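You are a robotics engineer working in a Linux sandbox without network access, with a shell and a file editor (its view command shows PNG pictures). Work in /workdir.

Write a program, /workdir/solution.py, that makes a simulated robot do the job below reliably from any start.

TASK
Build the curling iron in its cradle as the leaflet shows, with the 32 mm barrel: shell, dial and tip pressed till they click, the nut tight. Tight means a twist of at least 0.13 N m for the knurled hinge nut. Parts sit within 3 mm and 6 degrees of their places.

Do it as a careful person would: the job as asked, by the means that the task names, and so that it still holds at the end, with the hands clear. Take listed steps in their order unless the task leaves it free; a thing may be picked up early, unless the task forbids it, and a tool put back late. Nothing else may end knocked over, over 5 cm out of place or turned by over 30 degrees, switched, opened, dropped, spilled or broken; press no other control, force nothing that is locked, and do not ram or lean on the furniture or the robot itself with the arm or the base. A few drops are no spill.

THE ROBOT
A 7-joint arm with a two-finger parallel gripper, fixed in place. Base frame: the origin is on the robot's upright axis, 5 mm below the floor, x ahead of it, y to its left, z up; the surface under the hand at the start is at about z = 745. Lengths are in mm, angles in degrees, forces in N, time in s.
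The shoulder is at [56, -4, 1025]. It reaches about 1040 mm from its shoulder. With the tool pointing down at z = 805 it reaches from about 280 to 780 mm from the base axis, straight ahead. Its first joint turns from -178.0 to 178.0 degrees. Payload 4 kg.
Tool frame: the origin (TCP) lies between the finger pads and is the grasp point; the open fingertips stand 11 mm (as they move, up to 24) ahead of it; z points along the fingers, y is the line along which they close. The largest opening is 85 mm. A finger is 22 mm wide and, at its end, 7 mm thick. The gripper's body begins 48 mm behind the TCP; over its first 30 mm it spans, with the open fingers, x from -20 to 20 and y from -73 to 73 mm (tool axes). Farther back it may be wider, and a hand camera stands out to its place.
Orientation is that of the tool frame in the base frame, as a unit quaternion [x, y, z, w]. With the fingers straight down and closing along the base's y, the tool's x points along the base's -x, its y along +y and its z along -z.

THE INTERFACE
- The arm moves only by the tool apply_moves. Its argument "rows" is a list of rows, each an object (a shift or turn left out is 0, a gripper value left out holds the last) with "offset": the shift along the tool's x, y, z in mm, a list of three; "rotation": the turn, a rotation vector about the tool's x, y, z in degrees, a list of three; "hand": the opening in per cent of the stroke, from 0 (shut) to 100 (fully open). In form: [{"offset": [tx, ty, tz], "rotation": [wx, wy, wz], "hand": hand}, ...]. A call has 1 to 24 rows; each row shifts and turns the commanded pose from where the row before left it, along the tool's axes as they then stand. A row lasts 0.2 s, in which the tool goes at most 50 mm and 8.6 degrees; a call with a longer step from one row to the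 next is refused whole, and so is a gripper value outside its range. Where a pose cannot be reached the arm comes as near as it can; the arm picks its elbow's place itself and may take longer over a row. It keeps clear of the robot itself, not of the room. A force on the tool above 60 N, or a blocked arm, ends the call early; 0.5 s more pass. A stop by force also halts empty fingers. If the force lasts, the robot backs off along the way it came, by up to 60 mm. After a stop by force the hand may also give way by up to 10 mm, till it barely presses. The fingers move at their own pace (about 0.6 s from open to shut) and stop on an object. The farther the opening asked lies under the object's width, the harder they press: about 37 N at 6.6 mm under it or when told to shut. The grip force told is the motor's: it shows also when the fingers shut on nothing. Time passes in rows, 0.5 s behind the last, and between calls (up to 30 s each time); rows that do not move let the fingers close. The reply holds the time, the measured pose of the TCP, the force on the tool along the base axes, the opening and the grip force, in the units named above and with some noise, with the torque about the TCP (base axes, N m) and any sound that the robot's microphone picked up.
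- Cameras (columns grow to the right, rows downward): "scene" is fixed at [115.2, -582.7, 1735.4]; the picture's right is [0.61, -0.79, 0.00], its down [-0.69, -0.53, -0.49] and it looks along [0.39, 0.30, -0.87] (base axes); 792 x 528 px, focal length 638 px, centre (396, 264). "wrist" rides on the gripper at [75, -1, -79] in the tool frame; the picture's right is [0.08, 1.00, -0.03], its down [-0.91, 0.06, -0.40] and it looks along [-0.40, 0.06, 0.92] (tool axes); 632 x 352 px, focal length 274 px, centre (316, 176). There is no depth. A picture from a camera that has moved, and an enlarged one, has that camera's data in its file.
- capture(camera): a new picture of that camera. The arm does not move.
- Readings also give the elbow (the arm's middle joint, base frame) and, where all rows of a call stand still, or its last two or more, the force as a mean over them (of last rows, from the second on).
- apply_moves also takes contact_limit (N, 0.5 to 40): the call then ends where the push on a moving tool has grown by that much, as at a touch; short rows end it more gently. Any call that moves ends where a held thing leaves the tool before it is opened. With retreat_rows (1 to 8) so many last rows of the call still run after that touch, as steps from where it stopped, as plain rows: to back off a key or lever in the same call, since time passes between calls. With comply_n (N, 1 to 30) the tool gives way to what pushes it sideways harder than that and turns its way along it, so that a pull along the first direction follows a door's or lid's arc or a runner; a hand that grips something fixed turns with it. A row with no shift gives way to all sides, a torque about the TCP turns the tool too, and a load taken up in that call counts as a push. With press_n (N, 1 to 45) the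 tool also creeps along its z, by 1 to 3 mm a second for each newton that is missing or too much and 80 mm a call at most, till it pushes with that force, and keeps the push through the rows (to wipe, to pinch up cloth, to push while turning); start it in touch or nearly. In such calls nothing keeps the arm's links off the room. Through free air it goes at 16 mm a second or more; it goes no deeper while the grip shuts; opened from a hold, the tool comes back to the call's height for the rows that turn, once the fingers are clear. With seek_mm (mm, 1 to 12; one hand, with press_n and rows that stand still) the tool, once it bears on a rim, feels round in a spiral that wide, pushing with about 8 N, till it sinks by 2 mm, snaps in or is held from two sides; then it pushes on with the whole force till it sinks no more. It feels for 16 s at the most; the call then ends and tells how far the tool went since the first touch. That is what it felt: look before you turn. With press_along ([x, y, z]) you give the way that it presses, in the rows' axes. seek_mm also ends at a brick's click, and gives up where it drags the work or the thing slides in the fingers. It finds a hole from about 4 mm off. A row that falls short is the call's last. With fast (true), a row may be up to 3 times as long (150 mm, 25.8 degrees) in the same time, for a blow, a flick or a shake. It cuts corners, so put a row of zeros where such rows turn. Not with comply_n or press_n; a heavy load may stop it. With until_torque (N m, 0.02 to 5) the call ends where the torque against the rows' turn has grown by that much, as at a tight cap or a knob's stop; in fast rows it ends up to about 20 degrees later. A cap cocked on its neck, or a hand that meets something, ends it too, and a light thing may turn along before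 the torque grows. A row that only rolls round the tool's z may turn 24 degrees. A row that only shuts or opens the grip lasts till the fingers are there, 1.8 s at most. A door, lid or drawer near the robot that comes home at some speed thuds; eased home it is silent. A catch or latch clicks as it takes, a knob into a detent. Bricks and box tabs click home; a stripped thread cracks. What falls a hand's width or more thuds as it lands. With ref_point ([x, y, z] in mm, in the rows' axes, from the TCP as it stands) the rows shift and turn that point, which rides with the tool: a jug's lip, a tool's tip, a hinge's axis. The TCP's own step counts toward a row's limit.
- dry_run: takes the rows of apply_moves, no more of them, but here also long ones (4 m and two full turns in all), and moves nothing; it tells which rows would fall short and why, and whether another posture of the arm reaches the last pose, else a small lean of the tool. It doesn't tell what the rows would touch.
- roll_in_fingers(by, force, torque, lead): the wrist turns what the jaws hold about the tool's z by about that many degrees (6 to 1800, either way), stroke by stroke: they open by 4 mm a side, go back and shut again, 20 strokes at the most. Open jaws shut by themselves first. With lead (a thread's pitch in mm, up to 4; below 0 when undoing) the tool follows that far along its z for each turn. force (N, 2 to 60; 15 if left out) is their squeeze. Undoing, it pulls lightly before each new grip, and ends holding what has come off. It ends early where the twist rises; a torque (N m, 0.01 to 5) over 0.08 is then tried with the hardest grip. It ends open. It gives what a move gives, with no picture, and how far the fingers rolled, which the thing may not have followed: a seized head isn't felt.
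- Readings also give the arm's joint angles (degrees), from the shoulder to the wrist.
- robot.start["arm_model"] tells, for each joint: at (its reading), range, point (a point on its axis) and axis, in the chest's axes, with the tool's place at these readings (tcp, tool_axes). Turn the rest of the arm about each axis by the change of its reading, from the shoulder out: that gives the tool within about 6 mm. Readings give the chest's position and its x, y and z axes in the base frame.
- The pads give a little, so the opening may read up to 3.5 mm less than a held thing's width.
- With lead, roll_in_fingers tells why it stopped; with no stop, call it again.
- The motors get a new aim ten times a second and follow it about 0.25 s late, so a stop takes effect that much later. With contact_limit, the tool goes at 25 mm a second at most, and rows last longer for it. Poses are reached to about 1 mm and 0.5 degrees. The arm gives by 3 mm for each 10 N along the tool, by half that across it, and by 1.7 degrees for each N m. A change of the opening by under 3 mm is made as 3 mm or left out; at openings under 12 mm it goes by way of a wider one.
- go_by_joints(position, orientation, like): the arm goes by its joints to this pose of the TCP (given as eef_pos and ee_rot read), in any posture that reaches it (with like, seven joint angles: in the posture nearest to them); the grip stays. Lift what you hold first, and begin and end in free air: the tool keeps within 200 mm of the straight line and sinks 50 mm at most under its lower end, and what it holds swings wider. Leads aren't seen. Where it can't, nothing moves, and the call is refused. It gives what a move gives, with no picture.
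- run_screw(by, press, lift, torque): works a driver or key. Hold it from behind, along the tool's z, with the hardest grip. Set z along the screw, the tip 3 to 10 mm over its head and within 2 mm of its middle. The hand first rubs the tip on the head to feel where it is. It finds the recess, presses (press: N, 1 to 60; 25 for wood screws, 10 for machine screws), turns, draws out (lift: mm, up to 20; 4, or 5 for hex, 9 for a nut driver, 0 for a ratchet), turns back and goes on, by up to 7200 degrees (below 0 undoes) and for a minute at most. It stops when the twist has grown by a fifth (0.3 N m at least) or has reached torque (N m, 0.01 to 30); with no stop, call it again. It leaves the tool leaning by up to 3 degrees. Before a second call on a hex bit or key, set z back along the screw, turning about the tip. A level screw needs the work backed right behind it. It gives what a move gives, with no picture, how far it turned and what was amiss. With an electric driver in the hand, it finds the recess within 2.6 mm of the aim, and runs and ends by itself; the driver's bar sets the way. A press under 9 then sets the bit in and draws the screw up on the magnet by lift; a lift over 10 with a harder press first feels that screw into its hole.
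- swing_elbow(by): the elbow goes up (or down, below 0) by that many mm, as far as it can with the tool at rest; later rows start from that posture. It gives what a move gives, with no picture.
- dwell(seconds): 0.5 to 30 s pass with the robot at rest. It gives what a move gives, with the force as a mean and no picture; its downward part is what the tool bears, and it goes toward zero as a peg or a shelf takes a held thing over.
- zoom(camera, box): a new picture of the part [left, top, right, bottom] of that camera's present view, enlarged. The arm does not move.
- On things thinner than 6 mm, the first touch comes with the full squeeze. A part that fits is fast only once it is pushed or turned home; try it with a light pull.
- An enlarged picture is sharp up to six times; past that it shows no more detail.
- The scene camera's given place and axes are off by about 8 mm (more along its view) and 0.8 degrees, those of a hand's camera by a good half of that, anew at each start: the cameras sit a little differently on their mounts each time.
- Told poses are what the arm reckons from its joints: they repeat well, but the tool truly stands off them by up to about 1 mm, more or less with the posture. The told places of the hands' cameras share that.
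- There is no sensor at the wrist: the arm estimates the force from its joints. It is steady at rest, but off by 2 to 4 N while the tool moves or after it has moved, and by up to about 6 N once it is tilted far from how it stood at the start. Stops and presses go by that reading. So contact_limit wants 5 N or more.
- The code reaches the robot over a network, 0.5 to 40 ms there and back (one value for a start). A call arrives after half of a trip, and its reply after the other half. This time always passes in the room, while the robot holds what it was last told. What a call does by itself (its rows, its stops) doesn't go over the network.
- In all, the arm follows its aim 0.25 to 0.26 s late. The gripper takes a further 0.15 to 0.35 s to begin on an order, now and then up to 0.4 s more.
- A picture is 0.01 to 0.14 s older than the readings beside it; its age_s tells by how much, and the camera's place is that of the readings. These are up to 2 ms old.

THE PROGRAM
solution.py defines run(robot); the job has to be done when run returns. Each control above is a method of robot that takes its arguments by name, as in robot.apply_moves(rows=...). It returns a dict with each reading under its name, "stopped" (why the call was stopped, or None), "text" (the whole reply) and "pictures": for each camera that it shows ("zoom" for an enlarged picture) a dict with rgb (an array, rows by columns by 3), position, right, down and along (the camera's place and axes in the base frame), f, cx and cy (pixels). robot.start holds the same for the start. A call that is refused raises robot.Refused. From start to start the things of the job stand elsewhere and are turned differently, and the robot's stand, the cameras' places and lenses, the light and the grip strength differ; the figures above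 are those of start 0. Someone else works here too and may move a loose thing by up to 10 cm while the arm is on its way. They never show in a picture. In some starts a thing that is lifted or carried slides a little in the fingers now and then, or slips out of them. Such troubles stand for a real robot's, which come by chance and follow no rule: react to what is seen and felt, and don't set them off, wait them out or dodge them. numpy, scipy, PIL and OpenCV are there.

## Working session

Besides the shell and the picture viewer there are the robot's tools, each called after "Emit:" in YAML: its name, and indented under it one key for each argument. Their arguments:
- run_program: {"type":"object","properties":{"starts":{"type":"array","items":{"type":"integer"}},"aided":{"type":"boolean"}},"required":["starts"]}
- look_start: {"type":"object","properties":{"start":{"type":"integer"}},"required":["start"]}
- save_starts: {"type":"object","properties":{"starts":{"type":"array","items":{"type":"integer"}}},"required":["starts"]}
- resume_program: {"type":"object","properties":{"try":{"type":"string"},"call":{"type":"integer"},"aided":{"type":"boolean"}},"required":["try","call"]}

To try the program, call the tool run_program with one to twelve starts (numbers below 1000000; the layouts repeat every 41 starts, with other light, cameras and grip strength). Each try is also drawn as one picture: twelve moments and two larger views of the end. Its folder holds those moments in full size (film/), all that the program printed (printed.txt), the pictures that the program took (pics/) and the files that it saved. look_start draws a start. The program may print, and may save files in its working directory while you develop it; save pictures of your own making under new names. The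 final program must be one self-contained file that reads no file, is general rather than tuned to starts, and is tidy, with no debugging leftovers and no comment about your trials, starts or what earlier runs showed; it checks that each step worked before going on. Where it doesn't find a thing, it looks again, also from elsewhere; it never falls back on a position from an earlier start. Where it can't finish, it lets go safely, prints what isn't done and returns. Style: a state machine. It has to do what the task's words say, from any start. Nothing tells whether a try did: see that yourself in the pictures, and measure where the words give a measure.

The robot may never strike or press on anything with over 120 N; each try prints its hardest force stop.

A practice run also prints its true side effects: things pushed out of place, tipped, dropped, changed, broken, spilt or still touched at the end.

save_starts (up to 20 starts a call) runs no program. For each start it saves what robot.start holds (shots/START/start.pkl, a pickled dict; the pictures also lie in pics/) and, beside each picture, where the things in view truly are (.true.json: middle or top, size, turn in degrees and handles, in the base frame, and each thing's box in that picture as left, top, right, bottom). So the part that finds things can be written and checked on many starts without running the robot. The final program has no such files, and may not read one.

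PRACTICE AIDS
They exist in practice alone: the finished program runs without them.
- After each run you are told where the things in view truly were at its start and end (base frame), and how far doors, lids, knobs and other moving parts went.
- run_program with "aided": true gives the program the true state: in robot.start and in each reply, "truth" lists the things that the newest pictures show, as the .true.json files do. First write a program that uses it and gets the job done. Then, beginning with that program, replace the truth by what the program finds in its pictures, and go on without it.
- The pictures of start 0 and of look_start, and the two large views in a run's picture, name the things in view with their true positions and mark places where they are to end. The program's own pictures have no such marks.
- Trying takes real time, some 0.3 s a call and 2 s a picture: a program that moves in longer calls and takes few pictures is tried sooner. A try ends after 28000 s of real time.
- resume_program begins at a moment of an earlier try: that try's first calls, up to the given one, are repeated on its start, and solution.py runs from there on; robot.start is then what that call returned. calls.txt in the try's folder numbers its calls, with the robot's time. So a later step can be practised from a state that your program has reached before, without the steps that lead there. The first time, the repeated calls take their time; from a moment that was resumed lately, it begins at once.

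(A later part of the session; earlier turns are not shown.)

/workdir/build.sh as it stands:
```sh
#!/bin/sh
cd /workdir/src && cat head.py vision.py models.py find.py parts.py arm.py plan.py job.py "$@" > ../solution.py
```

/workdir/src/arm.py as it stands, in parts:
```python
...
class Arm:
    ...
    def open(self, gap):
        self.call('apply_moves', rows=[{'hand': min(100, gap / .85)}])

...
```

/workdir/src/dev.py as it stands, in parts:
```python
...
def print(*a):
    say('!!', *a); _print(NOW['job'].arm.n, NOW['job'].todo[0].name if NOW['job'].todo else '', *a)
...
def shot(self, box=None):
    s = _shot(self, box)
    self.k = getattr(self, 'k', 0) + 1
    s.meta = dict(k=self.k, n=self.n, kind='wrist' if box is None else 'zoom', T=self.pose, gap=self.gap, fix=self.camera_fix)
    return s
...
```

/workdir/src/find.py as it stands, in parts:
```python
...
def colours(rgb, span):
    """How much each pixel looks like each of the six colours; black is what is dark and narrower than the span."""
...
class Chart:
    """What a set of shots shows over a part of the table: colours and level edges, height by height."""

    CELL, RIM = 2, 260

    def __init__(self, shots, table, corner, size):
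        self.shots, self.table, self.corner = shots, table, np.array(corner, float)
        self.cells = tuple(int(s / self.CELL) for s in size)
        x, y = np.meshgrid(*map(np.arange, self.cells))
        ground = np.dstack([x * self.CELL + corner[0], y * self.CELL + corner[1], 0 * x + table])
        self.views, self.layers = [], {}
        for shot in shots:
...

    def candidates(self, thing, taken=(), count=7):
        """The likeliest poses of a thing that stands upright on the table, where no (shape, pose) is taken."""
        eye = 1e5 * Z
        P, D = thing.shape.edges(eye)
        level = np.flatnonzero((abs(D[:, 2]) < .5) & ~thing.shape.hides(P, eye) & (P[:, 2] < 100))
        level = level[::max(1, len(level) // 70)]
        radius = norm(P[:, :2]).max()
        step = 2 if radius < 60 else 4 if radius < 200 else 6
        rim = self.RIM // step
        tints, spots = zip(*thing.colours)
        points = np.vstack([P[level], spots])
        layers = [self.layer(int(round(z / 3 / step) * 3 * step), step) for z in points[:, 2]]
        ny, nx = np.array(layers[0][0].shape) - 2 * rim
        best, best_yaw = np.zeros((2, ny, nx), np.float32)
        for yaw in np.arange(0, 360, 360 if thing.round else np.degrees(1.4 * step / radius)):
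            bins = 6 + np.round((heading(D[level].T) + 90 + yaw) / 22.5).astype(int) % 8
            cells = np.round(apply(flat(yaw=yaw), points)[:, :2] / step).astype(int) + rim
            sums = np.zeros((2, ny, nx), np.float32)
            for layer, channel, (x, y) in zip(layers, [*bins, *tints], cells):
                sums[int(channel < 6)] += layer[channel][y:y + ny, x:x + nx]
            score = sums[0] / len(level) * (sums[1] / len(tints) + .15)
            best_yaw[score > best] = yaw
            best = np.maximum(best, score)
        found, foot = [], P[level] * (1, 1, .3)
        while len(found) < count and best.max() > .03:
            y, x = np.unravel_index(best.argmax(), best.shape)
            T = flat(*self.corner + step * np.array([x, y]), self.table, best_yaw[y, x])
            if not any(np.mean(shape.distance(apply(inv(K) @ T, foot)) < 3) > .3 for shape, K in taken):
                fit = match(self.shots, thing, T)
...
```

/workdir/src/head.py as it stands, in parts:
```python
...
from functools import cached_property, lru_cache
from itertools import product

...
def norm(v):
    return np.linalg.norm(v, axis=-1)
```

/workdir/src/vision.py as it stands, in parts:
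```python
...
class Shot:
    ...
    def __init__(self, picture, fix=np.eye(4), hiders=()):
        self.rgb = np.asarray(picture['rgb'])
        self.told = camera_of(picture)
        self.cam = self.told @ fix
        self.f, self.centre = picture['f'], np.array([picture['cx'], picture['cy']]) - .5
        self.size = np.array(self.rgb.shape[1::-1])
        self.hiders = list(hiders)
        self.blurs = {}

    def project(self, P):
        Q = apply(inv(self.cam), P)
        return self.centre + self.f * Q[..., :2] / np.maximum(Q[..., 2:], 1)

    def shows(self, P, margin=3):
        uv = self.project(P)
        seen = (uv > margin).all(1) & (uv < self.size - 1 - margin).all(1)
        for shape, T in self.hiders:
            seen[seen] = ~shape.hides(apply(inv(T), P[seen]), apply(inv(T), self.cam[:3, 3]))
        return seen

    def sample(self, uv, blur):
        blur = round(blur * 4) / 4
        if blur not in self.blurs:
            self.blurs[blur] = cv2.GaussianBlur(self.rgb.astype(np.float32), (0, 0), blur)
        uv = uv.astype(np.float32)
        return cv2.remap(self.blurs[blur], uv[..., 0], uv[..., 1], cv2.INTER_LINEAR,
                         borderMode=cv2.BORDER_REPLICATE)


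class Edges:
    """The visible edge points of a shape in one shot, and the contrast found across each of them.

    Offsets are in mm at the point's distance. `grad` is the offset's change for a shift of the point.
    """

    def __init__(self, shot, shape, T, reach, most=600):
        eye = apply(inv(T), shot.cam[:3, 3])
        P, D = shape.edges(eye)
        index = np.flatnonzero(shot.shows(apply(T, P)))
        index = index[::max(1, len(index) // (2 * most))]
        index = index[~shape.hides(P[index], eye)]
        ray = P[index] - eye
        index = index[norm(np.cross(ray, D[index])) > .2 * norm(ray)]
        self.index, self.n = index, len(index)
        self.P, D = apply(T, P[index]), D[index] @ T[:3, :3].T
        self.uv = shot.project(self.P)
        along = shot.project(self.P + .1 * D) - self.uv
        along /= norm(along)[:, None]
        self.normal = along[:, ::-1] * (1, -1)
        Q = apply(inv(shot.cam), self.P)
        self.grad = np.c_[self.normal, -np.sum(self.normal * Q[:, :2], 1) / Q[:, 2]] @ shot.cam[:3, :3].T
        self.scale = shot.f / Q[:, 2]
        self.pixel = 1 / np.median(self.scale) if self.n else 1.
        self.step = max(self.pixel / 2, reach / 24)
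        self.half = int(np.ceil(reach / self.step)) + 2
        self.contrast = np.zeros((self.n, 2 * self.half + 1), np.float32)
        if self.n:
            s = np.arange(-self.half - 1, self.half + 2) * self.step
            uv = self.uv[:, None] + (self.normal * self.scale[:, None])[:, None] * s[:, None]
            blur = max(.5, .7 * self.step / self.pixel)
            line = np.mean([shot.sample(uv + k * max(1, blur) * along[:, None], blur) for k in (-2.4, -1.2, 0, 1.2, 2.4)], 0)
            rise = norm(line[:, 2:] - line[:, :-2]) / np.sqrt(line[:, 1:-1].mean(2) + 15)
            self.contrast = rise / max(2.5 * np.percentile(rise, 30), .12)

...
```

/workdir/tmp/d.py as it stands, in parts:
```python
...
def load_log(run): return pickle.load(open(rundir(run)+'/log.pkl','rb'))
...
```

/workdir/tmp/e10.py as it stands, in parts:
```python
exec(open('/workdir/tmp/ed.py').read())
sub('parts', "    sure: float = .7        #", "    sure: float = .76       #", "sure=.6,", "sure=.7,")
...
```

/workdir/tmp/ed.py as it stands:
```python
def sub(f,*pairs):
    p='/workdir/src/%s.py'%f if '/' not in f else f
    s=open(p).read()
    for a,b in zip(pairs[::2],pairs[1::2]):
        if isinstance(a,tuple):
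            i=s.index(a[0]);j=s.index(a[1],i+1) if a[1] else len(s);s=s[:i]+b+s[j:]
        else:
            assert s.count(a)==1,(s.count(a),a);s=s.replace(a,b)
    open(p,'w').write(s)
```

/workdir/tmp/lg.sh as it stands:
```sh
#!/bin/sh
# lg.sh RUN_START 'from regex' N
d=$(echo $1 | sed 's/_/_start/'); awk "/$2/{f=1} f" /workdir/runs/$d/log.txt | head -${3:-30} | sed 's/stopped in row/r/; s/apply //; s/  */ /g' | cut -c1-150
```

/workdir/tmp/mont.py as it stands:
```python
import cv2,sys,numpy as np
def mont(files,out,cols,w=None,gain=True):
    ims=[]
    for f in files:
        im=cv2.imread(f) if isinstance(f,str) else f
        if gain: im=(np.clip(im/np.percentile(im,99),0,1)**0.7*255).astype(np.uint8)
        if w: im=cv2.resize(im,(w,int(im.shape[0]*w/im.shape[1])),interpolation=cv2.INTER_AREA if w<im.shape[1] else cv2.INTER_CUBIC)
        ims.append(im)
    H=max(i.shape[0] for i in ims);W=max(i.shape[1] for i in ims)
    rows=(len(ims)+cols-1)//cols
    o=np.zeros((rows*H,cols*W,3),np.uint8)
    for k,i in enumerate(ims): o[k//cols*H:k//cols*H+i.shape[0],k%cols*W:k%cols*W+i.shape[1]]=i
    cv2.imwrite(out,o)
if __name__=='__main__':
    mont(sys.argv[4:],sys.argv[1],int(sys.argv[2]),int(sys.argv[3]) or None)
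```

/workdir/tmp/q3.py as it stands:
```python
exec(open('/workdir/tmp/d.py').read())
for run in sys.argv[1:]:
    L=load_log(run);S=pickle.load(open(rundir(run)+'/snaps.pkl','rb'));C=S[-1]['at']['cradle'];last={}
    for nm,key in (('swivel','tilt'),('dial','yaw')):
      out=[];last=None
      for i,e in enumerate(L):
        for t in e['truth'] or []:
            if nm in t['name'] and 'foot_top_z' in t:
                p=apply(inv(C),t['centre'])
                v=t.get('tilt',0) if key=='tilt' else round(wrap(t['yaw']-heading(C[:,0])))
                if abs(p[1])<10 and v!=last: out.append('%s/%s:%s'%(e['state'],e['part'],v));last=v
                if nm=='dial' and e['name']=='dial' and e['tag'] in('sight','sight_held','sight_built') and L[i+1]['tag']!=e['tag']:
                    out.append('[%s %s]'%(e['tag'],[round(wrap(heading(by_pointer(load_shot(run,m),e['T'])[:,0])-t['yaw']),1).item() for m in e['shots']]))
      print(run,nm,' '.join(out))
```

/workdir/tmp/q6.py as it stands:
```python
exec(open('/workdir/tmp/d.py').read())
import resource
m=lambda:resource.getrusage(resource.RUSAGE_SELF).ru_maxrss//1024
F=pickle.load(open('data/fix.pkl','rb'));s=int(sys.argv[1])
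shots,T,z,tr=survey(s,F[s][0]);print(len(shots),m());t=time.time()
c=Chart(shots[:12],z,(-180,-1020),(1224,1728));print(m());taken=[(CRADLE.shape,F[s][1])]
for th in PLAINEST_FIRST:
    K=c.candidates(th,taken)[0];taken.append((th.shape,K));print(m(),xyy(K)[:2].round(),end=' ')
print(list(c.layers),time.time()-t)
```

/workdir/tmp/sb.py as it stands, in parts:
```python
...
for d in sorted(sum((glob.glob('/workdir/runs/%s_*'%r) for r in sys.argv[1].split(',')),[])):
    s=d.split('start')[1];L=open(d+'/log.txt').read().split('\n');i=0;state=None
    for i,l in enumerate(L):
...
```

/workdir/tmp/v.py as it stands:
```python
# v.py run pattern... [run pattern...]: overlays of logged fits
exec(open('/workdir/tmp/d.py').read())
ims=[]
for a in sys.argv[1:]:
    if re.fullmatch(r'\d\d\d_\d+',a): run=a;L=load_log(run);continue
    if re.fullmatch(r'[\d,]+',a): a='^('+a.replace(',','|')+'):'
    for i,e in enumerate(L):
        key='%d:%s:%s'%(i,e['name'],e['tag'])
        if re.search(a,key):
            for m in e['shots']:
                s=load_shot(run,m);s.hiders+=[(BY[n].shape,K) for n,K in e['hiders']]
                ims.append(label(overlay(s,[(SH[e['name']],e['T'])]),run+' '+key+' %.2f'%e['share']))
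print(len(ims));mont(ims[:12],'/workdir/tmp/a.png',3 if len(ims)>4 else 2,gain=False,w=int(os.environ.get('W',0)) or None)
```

```bash
cd /workdir && cat > tmp/e11.py <<'E'
exec(open('/workdir/tmp/ed.py').read())
sub('vision', "        self.blurs = {}\n", "",
 ("    def sample(self, uv, blur):", "\n\nclass Edges"), '''    def sample(self, uv, blur):
        """The colours at these pixels, in the picture blurred by so many pixels."""
        where = np.float32(uv).reshape(-1, *uv.shape[-2:])
        picture = cv2.GaussianBlur(np.float32(self.rgb), (0, 0), blur)
        return cv2.remap(picture, where, None, cv2.INTER_LINEAR, borderMode=cv2.BORDER_REPLICATE).reshape(*uv.shape[:-1], 3)
''',
 "            line = np.mean([shot.sample(uv + k * max(1, blur) * along[:, None], blur) for k in (-2.4, -1.2, 0, 1.2, 2.4)], 0)",
 "            side_by_side = [uv + k * max(1, blur) * along[:, None] for k in (-2.4, -1.2, 0, 1.2, 2.4)]\n            line = shot.sample(np.array(side_by_side), blur).mean(0)")
sub('find', ("    CELL, RIM = 2, 260", "    def candidates"), '''    CELL = 2        # mm
    RIM = 50        # cells of blank margin round a layer
    SPAN = 440      # how far from its camera a shot is used

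    def __init__(self, shots, table, corner, size):
        self.shots, self.table, self.corner = shots, table, np.array(corner, float)
        self.cells = tuple(int(s / self.CELL) for s in size)
        self.views, self.layers = [self._from_above(shot) for shot in shots], {}

    def _from_above(self, shot):
        """The colours, edges and weight that a shot gives to the table round its camera, as whole numbers."""
        eye = shot.cam[:3, 3]
        x, y = np.meshgrid(*[np.arange(-self.SPAN, self.SPAN, self.CELL)] * 2)
        ground = np.dstack([x + eye[0], y + eye[1], 0 * x + self.table])
        rgb = shot.sample(shot.project(ground), .5)
        slope = [cv2.Sobel(np.log(rgb + 12), -1, i, 1 - i) for i in (1, 0)]
        edge = np.sum((slope[0] + 1j * slope[1]) ** 2, 2)
        edge /= cv2.dilate(abs(edge), np.ones((3, 3))) + .06
        sparse = ground[2::4, 2::4]
        steep = (eye[2] - self.table) / norm(sparse - eye)
        weight = shot.shows(sparse.reshape(-1, 3)).reshape(steep.shape) * steep ** 3
        weight = cv2.resize(cv2.erode(np.float32(1000 * weight), np.ones((3, 3))), x.shape)
        return eye, [np.int16(channel * weight) for channel in (*colours(rgb, 29), edge.real, edge.imag, 1)]

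    def layer(self, height, step):
        """Six colours and eight directions of edges at one height, in per cent and in cells of the step."""
        if (height, step) not in self.layers:
            total = np.zeros((9, *self.cells[::-1]), np.int16)
            for eye, channels in self.views:
                scale = 1 - height / (eye[2] - self.table)
                warp = np.c_[scale * np.eye(2), (eye[:2] - scale * self.SPAN - self.corner) / self.CELL]
                for plane, channel in zip(total, channels):
                    plane += cv2.warpAffine(channel, warp, self.cells)
            k, weight = step // self.CELL, np.float32(total[-1] + 200) / 100
            *tints, real, imag = [cv2.GaussianBlur(c / weight, (0, 0), .55 * k)[::k, ::k] for c in total[:-1]]
            edges = (k ** .6 * (real * np.cos(a) + imag * np.sin(a)) for a in np.arange(8) * np.pi / 4)
            self.layers[height, step] = [np.pad(np.int8(np.clip(c, -127, 127).round()), self.RIM) for c in chain(tints, edges)]
        return self.layers[height, step]

''',
 "        rim = self.RIM // step\n", "        rim = self.RIM\n",
 "            sums = np.zeros((2, ny, nx), np.float32)", "            sums = np.zeros((2, ny, nx), np.int16)",
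 "            score = sums[0] / len(level) * (sums[1] / len(tints) + .15)", "            score = sums[0] / np.float32(100 * len(level)) * (sums[1] / np.float32(100 * len(tints)) + .15)")
sub('head', "from itertools import product", "from itertools import chain, product")
E
python3 tmp/e11.py; python3 tmp/q6.py 0; echo; python3 tmp/sb.py 032 2>&1 | tail -1; sed -i "s/    s=d.split('start')\[1\];/    if not glob.glob(d+'\/log.txt'): continue\n    s=d.split('start')[1];/" tmp/sb.py;  python3 tmp/sb.py 032 | head -10; tmp/lg.sh 032_9 'TAKE dial' 48
```

```text
9 106
173
185 [570.  76.] 186 [761. 133.] 186 [518. 119.] 232 [ 417. -504.] 232 [ 402. -194.] 232 [ 642. -554.] 232 [ 498. -545.] 246 [ 548. -446.] 246 [487. 310.] 264 [454. 186.] 264 [640.  15.] 264 [ 656. -286.] [(0, 4), (36, 4), (12, 4), (24, 4), (0, 2), (18, 2), (36, 2), (12, 2), (48, 4), (6, 2), (30, 2), (24, 2)] 11.491875886917114

FileNotFoundError: [Errno 2] No such file or directory: '/workdir/runs/032_start0/log.txt'
lower shell 12:1 19:1 4:1 9:1
32 mm barrel 12:2 19:6 4:2 9:5
board 12:1 19:1 4:1 9:1
swivel 12:1+1P 19:1 4:3 9:1
button 12:1/8 19:1/7 4:1/8 9:1/5
upper shell 12:2/20 19:2/40 4:2/12 9:2/30
dial 12:1/30 19:1/12 4:1/12 9:0
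clamp 12:1 19:1 4:1
nut 12:1 19:1 4:1
tip 12:1/6 19:1/6 4:1/6
467 t703 cpu108 TAKE dial polar [629. 0. 759. 15. 0. 0.] final True opening 36 width 21.5
 472 F [-0.4, -0.02, 0.79] gap 21.6 
 #90 sight_held dial 1 0.97 [-0.61 0.14 0. 0. -0. -0. ]
 #91 sight_held dial 1 1.00 [-0.39 0.14 0.17 0. 4.14 -0. ]
475 t712 cpu108 CARRY dial 
 476 F [-2.1, 0.0, -1.2] gap 0.0 r 8: the held thing left the tool; the commanded pose is now the measured one 
!! carry: r 8: the held thing left the tool; the commanded pose is now the measured one
476 t714 cpu108 RECOVER dial 
477 t716 cpu108 APPROACH dial 
477 t716 cpu108 LOOK_FOR_PART dial 
 #92 locate dial 1 0.95 [-0.02 0.01 0.02 0. 0. 0. ]
490 t734 cpu108 APPROACH dial 
 #93 sight dial 1 1.00 [-0.56 0. 0.06 0. 0. 0. ]
 #94 sight dial 1 1.00 [ 0.06 -0.12 0.09 -0. -0. 0. ]
498 t746 cpu108 TAKE dial polar [640. -5. 759. 5. 0. 0.] final True opening 36 width 21.5
 503 F [-1.65, 0.47, 0.9] gap 20.9 
 #95 sight_held dial 1 1.00 [-0.97 0.15 -0. 0. -0. -0. ]
 #96 sight_held dial 1 1.00 [-1.39 0.16 0.25 0. -1.34 -0. ]
506 t754 cpu108 CARRY dial 
 #97 sight_held dial 1 0.99 [ 0.07 0.13 0. 0. -0. -0. ]
 #98 sight_held dial 1 0.99 [-0.34 0.11 0.24 0. -1.18 -0. ]
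 #99 sight_cradle cradle 1 0.97 [ 0.39 -0.45 -0.18 0. 0. -0.07]
 #100 sight_host peg dial 1 1.00 [ 0.26 1.04 0. -0. -0. -0. ]
512 t762 cpu109 INSERT dial 
 513 err [ 0.94 -1.42 21.42] F [0.3, -0.2, -0.4] gap 20.9 out of reach, approached as far as the arm can: row 12 (row 12: joint 7 at its end (1 is at 
!! insert: out of reach
513 t767 cpu109 RECOVER dial 
514 t768 cpu109 SET_DOWN dial 
 517 7 F [-1.2, 0.7, 0.4] gap 20.5 r 8 
519 t778 cpu109 INSPECT dial 
519 t778 cpu109 APPROACH dial 
 521 F [-1.1, 1.2, -0.2] gap 36.4 out of reach, approached as far as the arm can: row 4 (row 4: joint 7 at its end (1 is at the shoulder); short by 1.
!! approach: out of reach
521 t781 cpu109 RECOVER dial 
521 t781 cpu109 FINISH dial 
 522 F [-2.2, -0.1, -0.4] gap 36.4 out of reach, approached as far as the arm can: row 6 (row 6: joint 6, 7 at its end (1 is at the shoulder); short b
!! finish: out of reach
!! Not done: dial, clamp, nut, tip
```

```bash
cd /workdir && W=480 python3 tmp/v.py 032_9 92,93,94,95,97,89; python3 - <<'E'
exec(open('/workdir/tmp/d.py').read())
L=load_log('032_9')
for i in (89,93): print([t for t in L[i]['truth'] if 'dial' in t['name']])
E
grep -h -B3 'no longer' runs/032_start12/log.txt | cut -c1-110; tmp/lg.sh 032_19 'INSERT 32' 8;  tmp/lg.sh 032_9 'INSERT 32' 7
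```

```text
6
[{'name': 'heat dial', 'centre': [688.0, 0.0, 739.0], 'size': [22.0, 22.0, 14.0], 'yaw': 163.0, 'tilt': 0, 'foot_top_z': [732.0, 746.0]}]
[{'name': 'heat dial', 'centre': [697.0, -57.0, 739.0], 'size': [22.0, 22.0, 14.0], 'yaw': -132.0, 'tilt': 180, 'foot_top_z': [732.0, 746.0]}]
   #83 sight_built swivel 2 0.98 [-0.7   1.28  0.05 -0.88  0.2  -0.04]
403 t617 cpu96 APPROACH upper shell 
   #84 sight upper shell 2 0.38 [-1.54 -2.38 -0.01  0.    0.   -3.33]
!! approach: the upper shell is no longer where it was
--
426 t649 cpu97 APPROACH upper shell 
   #86 sight upper shell 2 0.99 [ 0.35  0.25 -0.05 -0.   -0.    0.05]
   #87 sight upper shell 3 0.07 [-3.72  5.35  0.01 -0.    0.   -1.25]
!! approach: the upper shell is no longer where it was
215 t369 cpu101 INSERT 32 mm barrel 
 221 6 err [-0.06 -0.11 33.04] F [-0.8, 2.5, -0.3] gap 22.0 r 17 
 226 6 err [0.82 0.07 6.54] F [-0.5, 1.9, -0.4] gap 22.0 
 227 6 err [0.85 0.35 5.64] F [-0.9, 2.1, 0.1] gap 22.0 r 4 
 230 6 err [0.43 0.4 6.04] F [-0.2, 1.9, -0.5] gap 22.0 r 5 
 236 6 err [-0.29 0.34 6.04] F [-3.0, 0.9, -0.9] gap 22.0 r 6 
 241 6 err [0.26 0.14 0.64] F [-2.3, -0.3, -2.0] gap 22.0 r 11 
241 t406 cpu101 RELEASE 32 mm barrel 
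208 t366 cpu101 INSERT 32 mm barrel 
 213 6 err [ 0.03 0.41 33.13] F [-2.2, -1.6, 0.4] gap 22.0 r 16 
 220 6 err [ 0.12 -0.71 33.03] F [-0.6, -1.1, -1.9] gap 22.0 r 7 
 225 6 err [-0.06 -0.03 33.03] F [-2.7, -0.2, -0.9] gap 22.0 r 6 
 229 6 err [0.59 0.24 7.03] F [-1.7, 0.2, -1.6] gap 22.0 
 230 6 err [0.56 0.75 0.13] F [-1.6, -0.5, -1.3] gap 22.0 r 9 
230 t403 cpu101 RELEASE 32 mm barrel 
```

View /workdir/tmp/a.png

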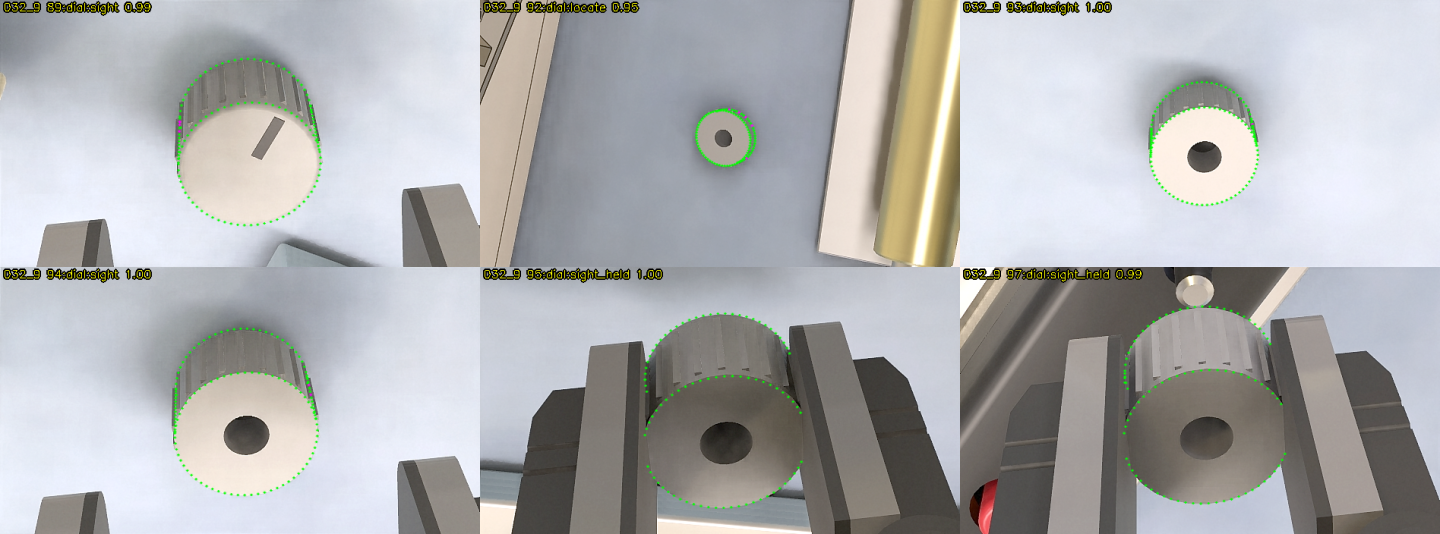

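```bash
cd /workdir && ./build.sh dev.py; rm -rf runs/030_*/film runs/032_start{0,1,5,6,7,8,10,11}/pics
```

```text
(no output)
```

Emit:
run_program:
  starts: [0,1,5,6,7,8,10,11]
  aided: true

```text
start 0: the program ran to its end; ended at 920 s after 653 calls; force stops 0; side effects: none; picture: runs/033_start0/film.png
truly, at the start (base frame, mm): lower handle shell middle [649.0, -542.0, 769.0], turned -119.0 degrees; medium barrel middle [582.0, 131.0, 761.0], turned 78.0 degrees; control board middle [417.0, -504.0, 763.0], turned -121.0 degrees; cord swivel middle [647.0, -274.0, 754.0], turned 130.0 degrees; power button middle [549.0, -446.0, 754.0], turned 54.0 degrees; iron clamp middle [392.0, -220.0, 758.0], turned -77.0 degrees; upper handle shell middle [498.0, -545.0, 753.0], turned -114.0 degrees; heat dial middle [640.0, 15.0, 752.0], turned 147.0 degrees; knurled hinge nut middle [487.0, 310.0, 752.0], turned 162.0 degrees; cool tip middle [453.0, 186.0, 760.0], turned -147.0 degrees; thin barrel middle [526.0, 175.0, 760.0], turned 82.0 degrees
truly, at the end (base frame, mm): lower handle shell middle [582.0, -242.0, 786.0], turned -98.0 degrees; medium barrel middle [602.0, -100.0, 779.0], turned -178.0 degrees; cord swivel middle [568.0, -340.0, 778.0], turned -98.0 degrees; power button middle [577.0, -285.0, 791.0], turned 83.0 degrees; iron clamp middle [575.0, -174.0, 788.0], turned -99.0 degrees; upper handle shell middle [580.0, -256.0, 787.0], turned -98.0 degrees; heat dial middle [585.0, -226.0, 803.0], turned -98.0 degrees; knurled hinge nut middle [595.0, -155.0, 808.0], turned -117.0 degrees; cool tip middle [616.0, -1.0, 779.0], turned -164.0 degrees; thin barrel middle [526.0, 175.0, 760.0], turned 82.0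 degrees; thick barrel middle [729.0, 180.0, 764.0], turned 119.0 degrees
653  The curling iron is built.
cpu 44

start 1: the program ran to its end; ended at 1065 s after 811 calls; force stops 0; side effects: none; picture: runs/033_start1/film.png
truly, at the start (base frame, mm): lower handle shell middle [555.0, -524.0, 765.0], turned 100.0 degrees; medium barrel middle [517.0, 282.0, 757.0], turned 91.0 degrees; control board middle [397.0, -456.0, 758.0], turned 124.0 degrees; cord swivel middle [324.0, -371.0, 749.0], turned -83.0 degrees; power button middle [399.0, 121.0, 750.0], turned -108.0 degrees; iron clamp middle [377.0, -111.0, 754.0], turned 107.0 degrees; upper handle shell middle [725.0, -413.0, 749.0], turned -129.0 degrees; heat dial middle [377.0, 191.0, 747.0], turned -119.0 degrees; knurled hinge nut middle [444.0, -369.0, 747.0], turned 62.0 degrees; cool tip middle [341.0, 275.0, 756.0], turned -139.0 degrees
truly, at the end (base frame, mm): lower handle shell middle [542.0, -159.0, 782.0], turned -93.0 degrees; medium barrel middle [549.0, -15.0, 775.0], turned -108.0 degrees; cord swivel middle [538.0, -258.0, 774.0], turned -92.0 degrees; power button middle [541.0, -202.0, 787.0], turned -20.0 degrees; iron clamp middle [528.0, -91.0, 784.0], turned -93.0 degrees; upper handle shell middle [541.0, -172.0, 783.0], turned -92.0 degrees; heat dial middle [544.0, -143.0, 799.0], turned -93.0 degrees; knurled hinge nut middle [546.0, -71.0, 803.0], turned 151.0 degrees; cool tip middle [554.0, 85.0, 774.0], turned 127.0 degrees; leaflet middle [752.0, -81.0, 873.0], turned -90.0 degrees; thin barrel middle [430.0, 267.0, 755.0], turned 89.0 degrees; thick barrel middle [634.0, 270.0, 760.0], turned 60.0 degrees
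414 upper shell approach: the upper shell is no longer where it was
442 upper shell approach: the upper shell is no longer where it was
776  The upper shell has shifted.
811  The curling iron is built.
cpu 43

start 5: the program ran to its end; ended at 1012 s after 749 calls; force stops 0; side effects: none; picture: runs/033_start5/film.png
truly, at the start (base frame, mm): lower handle shell middle [279.0, -845.0, 769.0], turned 38.0 degrees; medium barrel middle [534.0, -82.0, 762.0], turned 61.0 degrees; control board middle [110.0, -596.0, 763.0], turned -124.0 degrees; cord swivel middle [-12.0, -763.0, 754.0], turned 26.0 degrees; power button middle [383.0, -101.0, 754.0], turned -63.0 degrees; iron clamp middle [237.0, -378.0, 758.0], turned 76.0 degrees; upper handle shell middle [176.0, -684.0, 753.0], turned -165.0 degrees; heat dial middle [21.0, -549.0, 752.0], turned -152.0 degrees; knurled hinge nut middle [370.0, -194.0, 752.0], turned -9.0 degrees; cool tip middle [351.0, -5.0, 760.0], turned 169.0 degrees
truly, at the end (base frame, mm): lower handle shell middle [349.0, -457.0, 786.0], turned -122.0 degrees; medium barrel middle [424.0, -335.0, 779.0], turned -127.0 degrees; cord swivel middle [296.0, -541.0, 779.0], turned -122.0 degrees; power button middle [327.0, -494.0, 791.0], turned -1.0 degrees; iron clamp middle [369.0, -391.0, 788.0], turned -122.0 degrees; upper handle shell middle [341.0, -469.0, 788.0], turned -122.0 degrees; heat dial middle [358.0, -443.0, 803.0], turned -121.0 degrees; knurled hinge nut middle [395.0, -382.0, 808.0], turned 51.0 degrees; cool tip middle [477.0, -250.0, 779.0], turned -79.0 degrees; thick barrel middle [646.0, -166.0, 764.0], turned 69.0 degrees; thin barrel middle [468.0, 7.0, 760.0], turned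 80.0 degrees; leaflet middle [641.0, -498.0, 878.0], turned -129.0 degrees
285 swivel approach: the swivel is no longer where it was
692  The upper shell has shifted.
741  The swivel has shifted.
749  The curling iron is built.
cpu 46

start 6: the program ran to its end; ended at 811 s after 723 calls; force stops 0; side effects: none; picture: runs/033_start6/film.png
truly, at the start (base frame, mm): lower handle shell middle [532.0, -698.0, 764.0], turned 114.0 degrees; medium barrel middle [534.0, 119.0, 756.0], turned 85.0 degrees; control board middle [281.0, -638.0, 757.0], turned -119.0 degrees; cord swivel middle [368.0, -529.0, 748.0], turned 135.0 degrees; power button middle [462.0, -595.0, 749.0], turned -21.0 degrees; iron clamp middle [295.0, -104.0, 753.0], turned -83.0 degrees; upper handle shell middle [271.0, -378.0, 748.0], turned 70.0 degrees; heat dial middle [357.0, 84.0, 747.0], turned 56.0 degrees; knurled hinge nut middle [368.0, 286.0, 747.0], turned 33.0 degrees; cool tip middle [446.0, 271.0, 755.0], turned 167.0 degrees; leaflet middle [646.0, -366.0, 872.0], turned -118.0 degrees; thin barrel middle [439.0, 68.0, 754.0], turned 103.0 degrees; thick barrel middle [621.0, 38.0, 759.0], turned 46.0 degrees
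truly, at the end (base frame, mm): lower handle shell middle [458.0, -296.0, 781.0], turned -105.0 degrees; medium barrel middle [494.0, -157.0, 774.0], turned -107.0 degrees; cord swivel middle [433.0, -392.0, 773.0], turned -105.0 degrees; power button middle [448.0, -339.0, 786.0], turned 55.0 degrees; iron clamp middle [458.0, -229.0, 783.0], turned -105.0 degrees; upper handle shell middle [454.0, -310.0, 782.0], turned -105.0 degrees; heat dial middle [462.0, -281.0, 798.0], turned -104.0 degrees; knurled hinge nut middle [368.0, 286.0, 747.0], turned 33.0 degrees; cool tip middle [446.0, 271.0, 755.0], turned 167.0 degrees; leaflet middle [646.0, -366.0, 872.0], turned -118.0 degrees; thin barrel middle [439.0, 68.0, 754.0], turned 103.0 degrees
344 button approach: the button is no longer where it was
612 clamp check: the clamp does not sit as it should
669 clamp check: the clamp does not sit as it should
721 clamp check: the clamp does not sit as it should
723 clamp Not done: clamp, nut, tip
cpu 47

start 7: the program ran to its end; ended at 974 s after 710 calls; force stops 0; side effects: none; picture: runs/033_start7/film.png
truly, at the start (base frame, mm): lower handle shell middle [498.0, -455.0, 756.0], turned -116.0 degrees; medium barrel middle [534.0, -136.0, 748.0], turned 66.0 degrees; control board middle [49.0, -570.0, 750.0], turned -164.0 degrees; cord swivel middle [55.0, -672.0, 741.0], turned 9.0 degrees; power button middle [110.0, -628.0, 741.0], turned -98.0 degrees; iron clamp middle [219.0, -394.0, 745.0], turned 96.0 degrees; upper handle shell middle [303.0, -738.0, 740.0], turned -109.0 degrees; heat dial middle [334.0, -176.0, 739.0], turned -16.0 degrees; knurled hinge nut middle [349.0, -77.0, 739.0], turned -116.0 degrees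; cool tip middle [434.0, 11.0, 747.0], turned -173.0 degrees; thick barrel middle [609.0, -231.0, 751.0], turned 43.0 degrees; thin barrel middle [508.0, -32.0, 747.0], turned 33.0 degrees; leaflet middle [642.0, -520.0, 865.0], turned -123.0 degrees
truly, at the end (base frame, mm): lower handle shell middle [351.0, -476.0, 773.0], turned -125.0 degrees; medium barrel middle [433.0, -357.0, 766.0], turned -132.0 degrees; cord swivel middle [295.0, -557.0, 765.0], turned -124.0 degrees; power button middle [327.0, -512.0, 779.0], turned -42.0 degrees; iron clamp middle [375.0, -412.0, 775.0], turned -125.0 degrees; upper handle shell middle [343.0, -487.0, 775.0], turned -125.0 degrees; heat dial middle [361.0, -463.0, 790.0], turned -125.0 degrees; knurled hinge nut middle [401.0, -403.0, 795.0], turned -60.0 degrees; cool tip middle [489.0, -275.0, 766.0], turned -177.0 degrees; thick barrel middle [609.0, -231.0, 751.0], turned 43.0 degrees; thin barrel middle [508.0, -32.0, 747.0], turned 33.0 degrees; leaflet middle [642.0, -520.0, 865.0], turned -123.0 degrees
653  The upper shell has shifted.
702  The swivel has shifted.
710  The curling iron is built.
cpu 37

start 8: the program ran to its end; ended at 595 s after 503 calls; force stops 0; side effects: none; picture: runs/033_start8/film.png
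truly, at the start (base frame, mm): lower handle shell middle [291.0, -833.0, 765.0], turned 175.0 degrees; medium barrel middle [652.0, -142.0, 757.0], turned 47.0 degrees; control board middle [148.0, -510.0, 758.0], turned -142.0 degrees; cord swivel middle [116.0, -711.0, 749.0], turned -92.0 degrees; power button middle [409.0, -134.0, 750.0], turned -87.0 degrees; iron clamp middle [300.0, -317.0, 754.0], turned 49.0 degrees; upper handle shell middle [387.0, -647.0, 749.0], turned -131.0 degrees; heat dial middle [469.0, -40.0, 747.0], turned 109.0 degrees; knurled hinge nut middle [94.0, -630.0, 747.0], turned 97.0 degrees; cool tip middle [717.0, 22.0, 756.0], turned 149.0 degrees
truly, at the end (base frame, mm): lower handle shell middle [429.0, -465.0, 782.0], turned -128.0 degrees; medium barrel middle [519.0, -351.0, 775.0], turned -128.0 degrees; control board middle [421.0, -475.0, 783.0], turned -129.0 degrees; cord swivel middle [116.0, -711.0, 749.0], turned -92.0 degrees; power button middle [409.0, -134.0, 750.0], turned -87.0 degrees; iron clamp middle [300.0, -317.0, 754.0], turned 49.0 degrees; upper handle shell middle [387.0, -647.0, 749.0], turned -131.0 degrees; heat dial middle [469.0, -40.0, 747.0], turned 109.0 degrees; knurled hinge nut middle [94.0, -630.0, 747.0], turned 97.0 degrees; cool tip middle [717.0, 22.0, 756.0], turned 149.0 degrees; thin barrel middle [547.0, -99.0, 755.0], turned 31.0 degrees; thick barrel middle [715.0, -212.0, 760.0], turned 63.0 degrees
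343 32 mm barrel insert: the 32 mm barrel does not go in
452 swivel approach: the swivel is no longer where it was
476 swivel approach: the swivel is no longer where it was
502 swivel approach: the swivel is no longer where it was
503 swivel Not done: swivel, button, upper shell, dial, clamp, nut, tip
cpu 35

start 10: the program ran to its end; ended at 1199 s after 907 calls; force stops 0; side effects: none; picture: runs/033_start10/film.png
truly, at the start (base frame, mm): lower handle shell middle [504.0, -723.0, 769.0], turned 10.0 degrees; medium barrel middle [722.0, -58.0, 761.0], turned 58.0 degrees; control board middle [296.0, -523.0, 762.0], turned 142.0 degrees; cord swivel middle [510.0, -168.0, 753.0], turned -135.0 degrees; power button middle [356.0, -607.0, 754.0], turned -118.0 degrees; iron clamp middle [359.0, -348.0, 758.0], turned -134.0 degrees; upper handle shell middle [305.0, -673.0, 753.0], turned 141.0 degrees; heat dial middle [499.0, -70.0, 751.0], turned 83.0 degrees; knurled hinge nut middle [433.0, -578.0, 751.0], turned 44.0 degrees; cool tip middle [650.0, 142.0, 760.0], turned 145.0 degrees
truly, at the end (base frame, mm): lower handle shell middle [528.0, -410.0, 786.0], turned -125.0 degrees; medium barrel middle [611.0, -293.0, 779.0], turned -150.0 degrees; iron clamp middle [553.0, -346.0, 788.0], turned -126.0 degrees; upper handle shell middle [520.0, -422.0, 787.0], turned -125.0 degrees; heat dial middle [538.0, -398.0, 803.0], turned -125.0 degrees; knurled hinge nut middle [579.0, -339.0, 807.0], turned 101.0 degrees; cool tip middle [669.0, -212.0, 778.0], turned 175.0 degrees; thin barrel middle [647.0, -17.0, 759.0], turned 71.0 degrees
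293 32 mm barrel insert: the 32 mm barrel does not go in
586 dial carry: no free way
652 clamp take: the fingers did not get hold of the clamp
660 clamp approach: the clamp is no longer where it was
899  The swivel has shifted.
907  The curling iron is built.
cpu 52

start 11: the program ran to its end; ended at 577 s after 494 calls; force stops 0; side effects: none; picture: runs/033_start11/film.png
truly, at the start (base frame, mm): lower handle shell middle [691.0, -428.0, 762.0], turned -137.0 degrees; medium barrel middle [492.0, 262.0, 754.0], turned 89.0 degrees; control board middle [355.0, -567.0, 755.0], turned -108.0 degrees; cord swivel middle [664.0, -241.0, 746.0], turned -23.0 degrees; power button middle [328.0, 130.0, 747.0], turned 104.0 degrees; iron clamp middle [380.0, -172.0, 751.0], turned 90.0 degrees; upper handle shell middle [498.0, -458.0, 746.0], turned -43.0 degrees; heat dial middle [353.0, 29.0, 744.0], turned -87.0 degrees; knurled hinge nut middle [424.0, -336.0, 744.0], turned -102.0 degrees; cool tip middle [315.0, 345.0, 753.0], turned -148.0 degrees
truly, at the end (base frame, mm): lower handle shell middle [545.0, -134.0, 779.0], turned -87.0 degrees; medium barrel middle [536.0, 10.0, 772.0], turned -87.0 degrees; control board middle [546.0, -148.0, 780.0], turned -87.0 degrees; cord swivel middle [551.0, -233.0, 771.0], turned -86.0 degrees; power button middle [548.0, -179.0, 784.0], turned -162.0 degrees; iron clamp middle [658.0, -36.0, 770.0], turned -30.0 degrees; upper handle shell middle [545.0, -148.0, 780.0], turned -86.0 degrees; heat dial middle [306.0, -11.0, 744.0], turned -85.0 degrees; knurled hinge nut middle [424.0, -336.0, 744.0], turned -102.0 degrees; cool tip middle [315.0, 345.0, 753.0], turned -148.0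 degrees; thin barrel middle [388.0, 317.0, 752.0], turned 44.0 degrees
448 dial approach: the dial is no longer where it was
483 dial carry: the dial slid in the fingers
493 dial approach: the dial is no longer where it was
494 dial Not done: dial, clamp, nut, tip
cpu 32
```

```bash
cd /workdir; python3 tmp/sb.py 033 | sed 's/  */ /g' > tmp/o1; head -10 tmp/o1; grep -A12 '^clamp min' tmp/o1 | head -12; grep -A40 '^/upper' tmp/o1; for s in 0 1 5 7 10; do python3 tmp/q3.py 033_$s | grep swivel | cut -c1-200; done
```

```text
lower shell 0:1 1:1 10:1 11:1 5:1 6:1 7:1 8:1
32 mm barrel 0:2 1:2 10:16 10:2 11:2 5:2 6:2 7:3 8:17 8:3
board 0:1 1:1 10:1 11:1 5:1 6:1 7:1 8:1
swivel 0:1+1P 1:1+1P 10:5 11:2+1P 5:1 6:1+1P 7:1+1P
button 0:1/9 1:1/10 10:1/6 11:1/8 5:1/6 6:1/9 7:1/6
upper shell 0:2/40 1:2/6 10:2/12 11:2/12 5:2/20 6:2/12 7:2/30
dial 0:1/12 1:1/12 10:1/30 5:1/30 6:1/20 7:1/20
clamp 0:1 1:1 10:1 5:1 6:1 6:1 6:1 7:1
nut 0:1 1:1 10:1 5:1 7:1
tip 0:1/10 1:1/6 10:1/10 5:1/10 7:1/10
clamp min 0.82 med [ 0.3 0.7 1.3 1. -0.3 -0.3] sd [0.5 0.5 0.6 0.5 0.2 0.1] 
 6 0.85 [ 1.1 0.6 2.5 3.8 -1.1 -0.3]
nut min 0.98 med [-0.1 -0. 0.8 0.9 1. 0. ] sd [0.5 0.1 0. 0.3 0.2 0. ]
tip min 0.84 med [ 1.4 -0.3 0.9 0. 0.3 0.1] sd [0.4 0.4 0.2 0. 0.2 0. ]
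/upper shell min 0.82 med [ 0.2 -0.4 1.4 -0.8 0.9 -0.1] sd [0.3 0.1 0.3 0.3 0.2 0.2]
/32 mm barrel min 0.98 med [1.4 0.1 0.8 0. 0.2 0.2] sd [0.3 0.2 0.2 0.5 0.4 0.3]
/clamp min 0.85 med [ 0.5 0.1 1.1 0.5 -0.1 -0.4] sd [0.7 0.3 0.5 0.1 0. 0.1]
/swivel min 0.96 med [ 0.3 0.3 -0.5 0. 2.3 0.2] sd [0.2 0.5 0.1 0. 0.3 0.5] 
 10 0.99 [ 0.3 0.6 0.2 -0. 5.5 -0.1] 
 10 0.98 [ 0.5 0.6 -0.5 -0. 4.9 0. ] 
 10 0.98 [ 0.2 0.6 -0.1 -0. 5. -0.1]
/tip min 0.85 med [ 0.5 -0.1 0.5 0. 0.4 -0.1] sd [0.2 0.3 0.4 0. 0.2 0.1]
/upper shell min 0.82 med [ 0.2 -0.4 1.4 -0.8 0.9 -0.1] sd [0.3 0.1 0.3 0.3 0.2 0.2]
/32 mm barrel min 0.98 med [1.4 0.1 0.8 0. 0.2 0.2] sd [0.3 0.2 0.2 0.5 0.4 0.3]
/clamp min 0.85 med [ 0.5 0.1 1.1 0.5 -0.1 -0.4] sd [0.7 0.3 0.5 0.1 0. 0.1]
/swivel min 0.96 med [ 0.3 0.3 -0.5 0. 2.3 0.2] sd [0.2 0.5 0.1 0. 0.3 0.5] 
 10 0.99 [ 0.3 0.6 0.2 -0. 5.5 -0.1] 
 10 0.98 [ 0.5 0.6 -0.5 -0. 4.9 0. ] 
 10 0.98 [ 0.2 0.6 -0.1 -0. 5. -0.1]
/tip min 0.85 med [ 0.5 -0.1 0.5 0. 0.4 -0.1] sd [0.2 0.3 0.4 0. 0.2 0.1]
033_0 swivel carry/swivel:0 check/swivel:4 check/swivel:0 check/upper shell:2 check/clamp:1 check/nut:3
033_1 swivel carry/swivel:1 check/swivel:6 check/swivel:0 check/upper shell:3
033_5 swivel carry/swivel:0 check/upper shell:2 check/nut:3
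033_7 swivel carry/swivel:1 check/swivel:11 check/swivel:0 check/upper shell:4 check/nut:0 check/tip:3
033_10 swivel carry/swivel:1 check/swivel:0 check/nut:5
```

```bash
cd /workdir && for s in 8 10; do tmp/lg.sh 033_$s 'CARRY 32' 50 | grep -v 'sight 32\|^[0-9]* t.*\(APPR\|RECO\|INSP\)' | sed 's/F \[.*//' | tr '\n' ';' | cut -c1-1900; echo; done;  tmp/lg.sh 033_11 'TAKE dial' 16; tmp/lg.sh 033_10 'TAKE dial' 8;  tmp/lg.sh 033_10 'APPROACH clamp' 10;  W=400 python3 tmp/v.py 033_8 'swivel:sight$' 033_11 'dial:sight'
```

```text
233 t298 cpu24 CARRY 32 mm barrel ; #39 sight_held 32 mm barrel 3 1.00 [-0.07 0.01 0.01 0. -0.13 0.01]; #40 sight_held 32 mm barrel 3 1.00 [-0.18 0.01 0.11 -0. -0.16 0.01]; #41 sight_cradle cradle 1 0.90 [ 0.08 0.15 0.24 0. 0. -0.08]; #42 sight_host lower shell 2 0.94 [-0.38 0.18 -0. -0. 0. -0.09];241 t302 cpu24 INSERT 32 mm barrel ; 247 6 err [-0.08 0.14 32.97] ; 254 6 err [-0.52 -0.59 32.97] ; 258 6 err [-0.03 -0.08 6.87] ; 259 6 err [ 0.01 -0.3 5.87] ; 263 6 err [ 0.89 -0.12 6.07] ; 268 6 err [-0.1 0. 6.07] ; 271 6 err [ 0.83 -0.04 5.87] ; 278 6 err [ 0.33 -0.05 6.07] ; 285 6 err [0.08 0.26 6.07] ; 292 6 err [-0.46 -0.03 5.97] ; 299 6 err [-0.53 -0.09 6.07] ; 306 6 err [-0.22 0.16 5.97] ; 313 6 err [-0.11 -0.14 5.97] ; 320 6 err [ 0.04 -0.02 5.87] ; 327 6 err [-0.22 0.16 5.97] ; 334 6 err [0.4 0.01 5.97] ; 341 6 err [-0.02 0.06 5.97] ;!! insert: the 32 mm barrel does not go in;344 t403 cpu25 SET_DOWN 32 mm barrel ;359 t426 cpu28 TAKE 32 mm barrel polar [597. -74. 778. -26. -0. -0.] final True opening 36 width 21.8; 363 ; #45 sight_held 32 mm barrel 3 1.00 [-0.55 -0.14 -0. 0. 0.04 0.11]; #46 sight_held 32 mm barrel 3 1.00 [-0.51 -0.14 -0.05 0. 0.05 0.11];368 t433 cpu28 CARRY 32 mm barrel ; #47 sight_held 32 mm barrel 3 0.98 [-0.92 0. 0.1 -0. -3.88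 -0.04]; #48 sight_held 32 mm barrel 3 0.98 [-1.26 0.03 0.17 -0. -4.45 -0.07]; #49 sight_cradle cradle 1 0.88 [-0.23 -0.22 -0.05 0. 0. -0.02]; #50 sight_host lower shell 2 0.93 [-0.33 0.19 -0. -0. 0. 0.2 ];376 t439 cpu28 INSERT 32 mm barrel ; 382 6 err [ 0.69 -0.12 19.52] ; 383 6 err [ 1.26 -0.05 5.12] ; 388 6 err [ 0.4 -0.09 0.02] ;388 t458 cpu28 RELEASE 32 mm barrel ;392 t462 cpu29 CHECK 32 mm barrel ; #51 sight_cradle cradle 1 0.84 [0.17 0.31 0.01 0. 0. 0.06]; #52 sight_built 32 mm barrel 4 0.96 [ 0.06 0.13 0.01 -0.02 -0.04 0.13]; #53 sight_built 32 mm barrel 4 0.96 [ 0.06 0.13 0.01 -0.02 -0.04 0.13];

199 t268 cpu34 CARRY 32 mm barrel ; #29 sight_held 32 mm barrel 3 1.00 [-0.03 0.03 0. -0. -0.05 -0.06]; #30 sight_held 32 mm barrel 3 1.00 [ 0.29 0.01 -0.33 -0. 0.01 -0.04]; #31 sight_cradle cradle 1 0.90 [-0.47 -0.01 -0.33 0. 0. -0.05]; #32 sight_host lower shell 2 0.98 [-0.22 -0.09 -0. -0. 0. 0.15];207 t272 cpu35 INSERT 32 mm barrel ; 213 6 err [-0.04 0.48 33.09] ; 217 6 err [ 0.38 -0.45 33.19] ; 220 6 err [ 0.16 0.38 33.09] ; 227 6 err [ 0.54 0.53 33.09] ; 234 6 err [ 0.07 -0.18 32.99] ; 241 6 err [ 0.27 0.22 32.99] ; 244 6 err [ 0.2 0.66 33.19] ; 247 6 err [ 0.38 0.41 32.99] ; 252 6 err [ 0.32 0.49 32.99] ; 258 6 err [ 0.33 0.13 32.89] ; 263 6 err [ 0.18 0.52 32.99] ; 269 6 err [ 0.27 0.22 33.09] ; 275 6 err [ 0.37 -0.09 32.89] ; 282 6 err [ 0.17 0.02 32.99] ; 286 6 err [-0.15 -0.22 33.09] ; 291 6 err [ 0.04 0.54 32.89] ;!! insert: the 32 mm barrel does not go in;294 t358 cpu35 SET_DOWN 32 mm barrel ;308 t374 cpu36 TAKE 32 mm barrel polar [661. -10. 783. 87. 0. 0.] final True opening 36 width 21.8; 313 ; #35 sight_held 32 mm barrel 3 1.00 [ 0.07 0.27 -0.02 0. 0.29 -0.05]; #36 sight_held 32 mm barrel 3 1.00 [ 0.31 0.26 -0.26 -0. 0.36 -0.05];318 t381 cpu36 CARRY 32 mm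 barrel ; #37 sight_held 32 mm barrel 3 0.98 [-0.03 0. -0. -0. 0. -0.01]; #38 sight_held 32 mm barrel 3 0.98 [ 0.18 -0. -0.24 -0. 0.02 -0.01]; #39 sight_cradle cradle 1 0.95 [-0.03 -0.1 -0.11 0. 0. -0.02]; #40 sight_host lower shell 2 0.94 [-0.32 0.31 -0. 0. 0. -0. ];326 t385 cpu37 INSERT 32 mm barrel ; 330 6 err [ 0.83 -0.1 18.6 ] ; 331 6 err [0.99 0.88 0.4 ] ;331 t398 cpu37 RELEASE 32 mm barrel ;335 t402 cpu37 CHECK 32 mm barrel ; #41 sight_cradle cradle 1 0.97 [ 0.46 -0.18 0.03 0. 0. 0.06]; #42 sight_built 32 mm barrel 4 0.99 [0.81 0.32 0.2 0.19 0.24 0.01]; #43 sight_built 32 mm barrel 4 0.99 [0.81 0.32 0.2 0.19 0.24 0.01]; #44 sight board 2 0.99 [-0.39 0.59 0.17 0. 0. -0.07]; #45 sight board 2 0.99 

469 t547 cpu31 TAKE dial polar [357. -34. 763. 79. -0. -0.] final True opening 36 width 21.5
 476 F [-1.37, -0.84, -1.78] gap 20.4 
 #95 sight_held dial 1 0.65 [-0.39 -0.04 -0. 0. 0. 0. ]
 #96 sight_held dial 1 0.68 [ 2.03 -0.07 0.76 0. 8.33 -0. ]
479 t556 cpu31 CARRY dial 
 #97 sight_held dial 1 0.64 [ 0.78 0.77 0. -0. -0. 0. ]
 #98 sight_held dial 1 0.76 [-5.06 -0.25 -2.82 -0. -4.97 0. ]
!! carry: the dial slid in the fingers
483 t562 cpu31 RECOVER dial 
483 t562 cpu31 SET_DOWN dial 
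 485 7 F [-2.3, -2.2, 1.1] gap 20.4 r 3 
487 t568 cpu32 INSPECT dial 
487 t568 cpu32 APPROACH dial 
 #99 sight dial 1 0.57 [-6.93 -0.13 0.01 0. -0. -0. ]
!! approach: the dial is no longer where it was
493 t575 cpu32 RECOVER dial 
578 t663 cpu43 TAKE dial polar [446. -9. 771. 9. 0. -0.] final True opening 36 width 21.5
 583 F [1.12, 0.9, 0.04] gap 21.6 
 #95 sight_held dial 1 0.99 [ 0.15 0.34 0. -0. -0. 0. ]
 #96 sight_held dial 1 0.99 [-0.68 0.29 1.37 0. 3.85 -0. ]
586 t670 cpu43 CARRY dial 
!! carry: no free way
586 t670 cpu43 RECOVER dial 
586 t670 cpu43 SET_DOWN dial 
631 t730 cpu44 APPROACH clamp 
 #108 sight clamp 3 0.91 [ 0.87 -0.3 -0.16 0. 0. -0.17]
 #109 sight clamp 3 0.90 [ 0.25 -0.03 -0.13 0. 0. -0.03]
643 t741 cpu44 TAKE clamp polar [437. -55. 771. 100. 0. -0.] final True opening 19 width 5.4
 650 F [-0.49, 0.74, 1.7] gap 0.0 
!! take: the fingers did not get hold of the clamp
652 t750 cpu44 RECOVER clamp 
652 t750 cpu44 APPROACH clamp 
 #110 sight clamp 3 0.20 [-1.88 -1.5 0. 0. 0. -0.41]
!! approach: the clamp is no longer where it was
12
```

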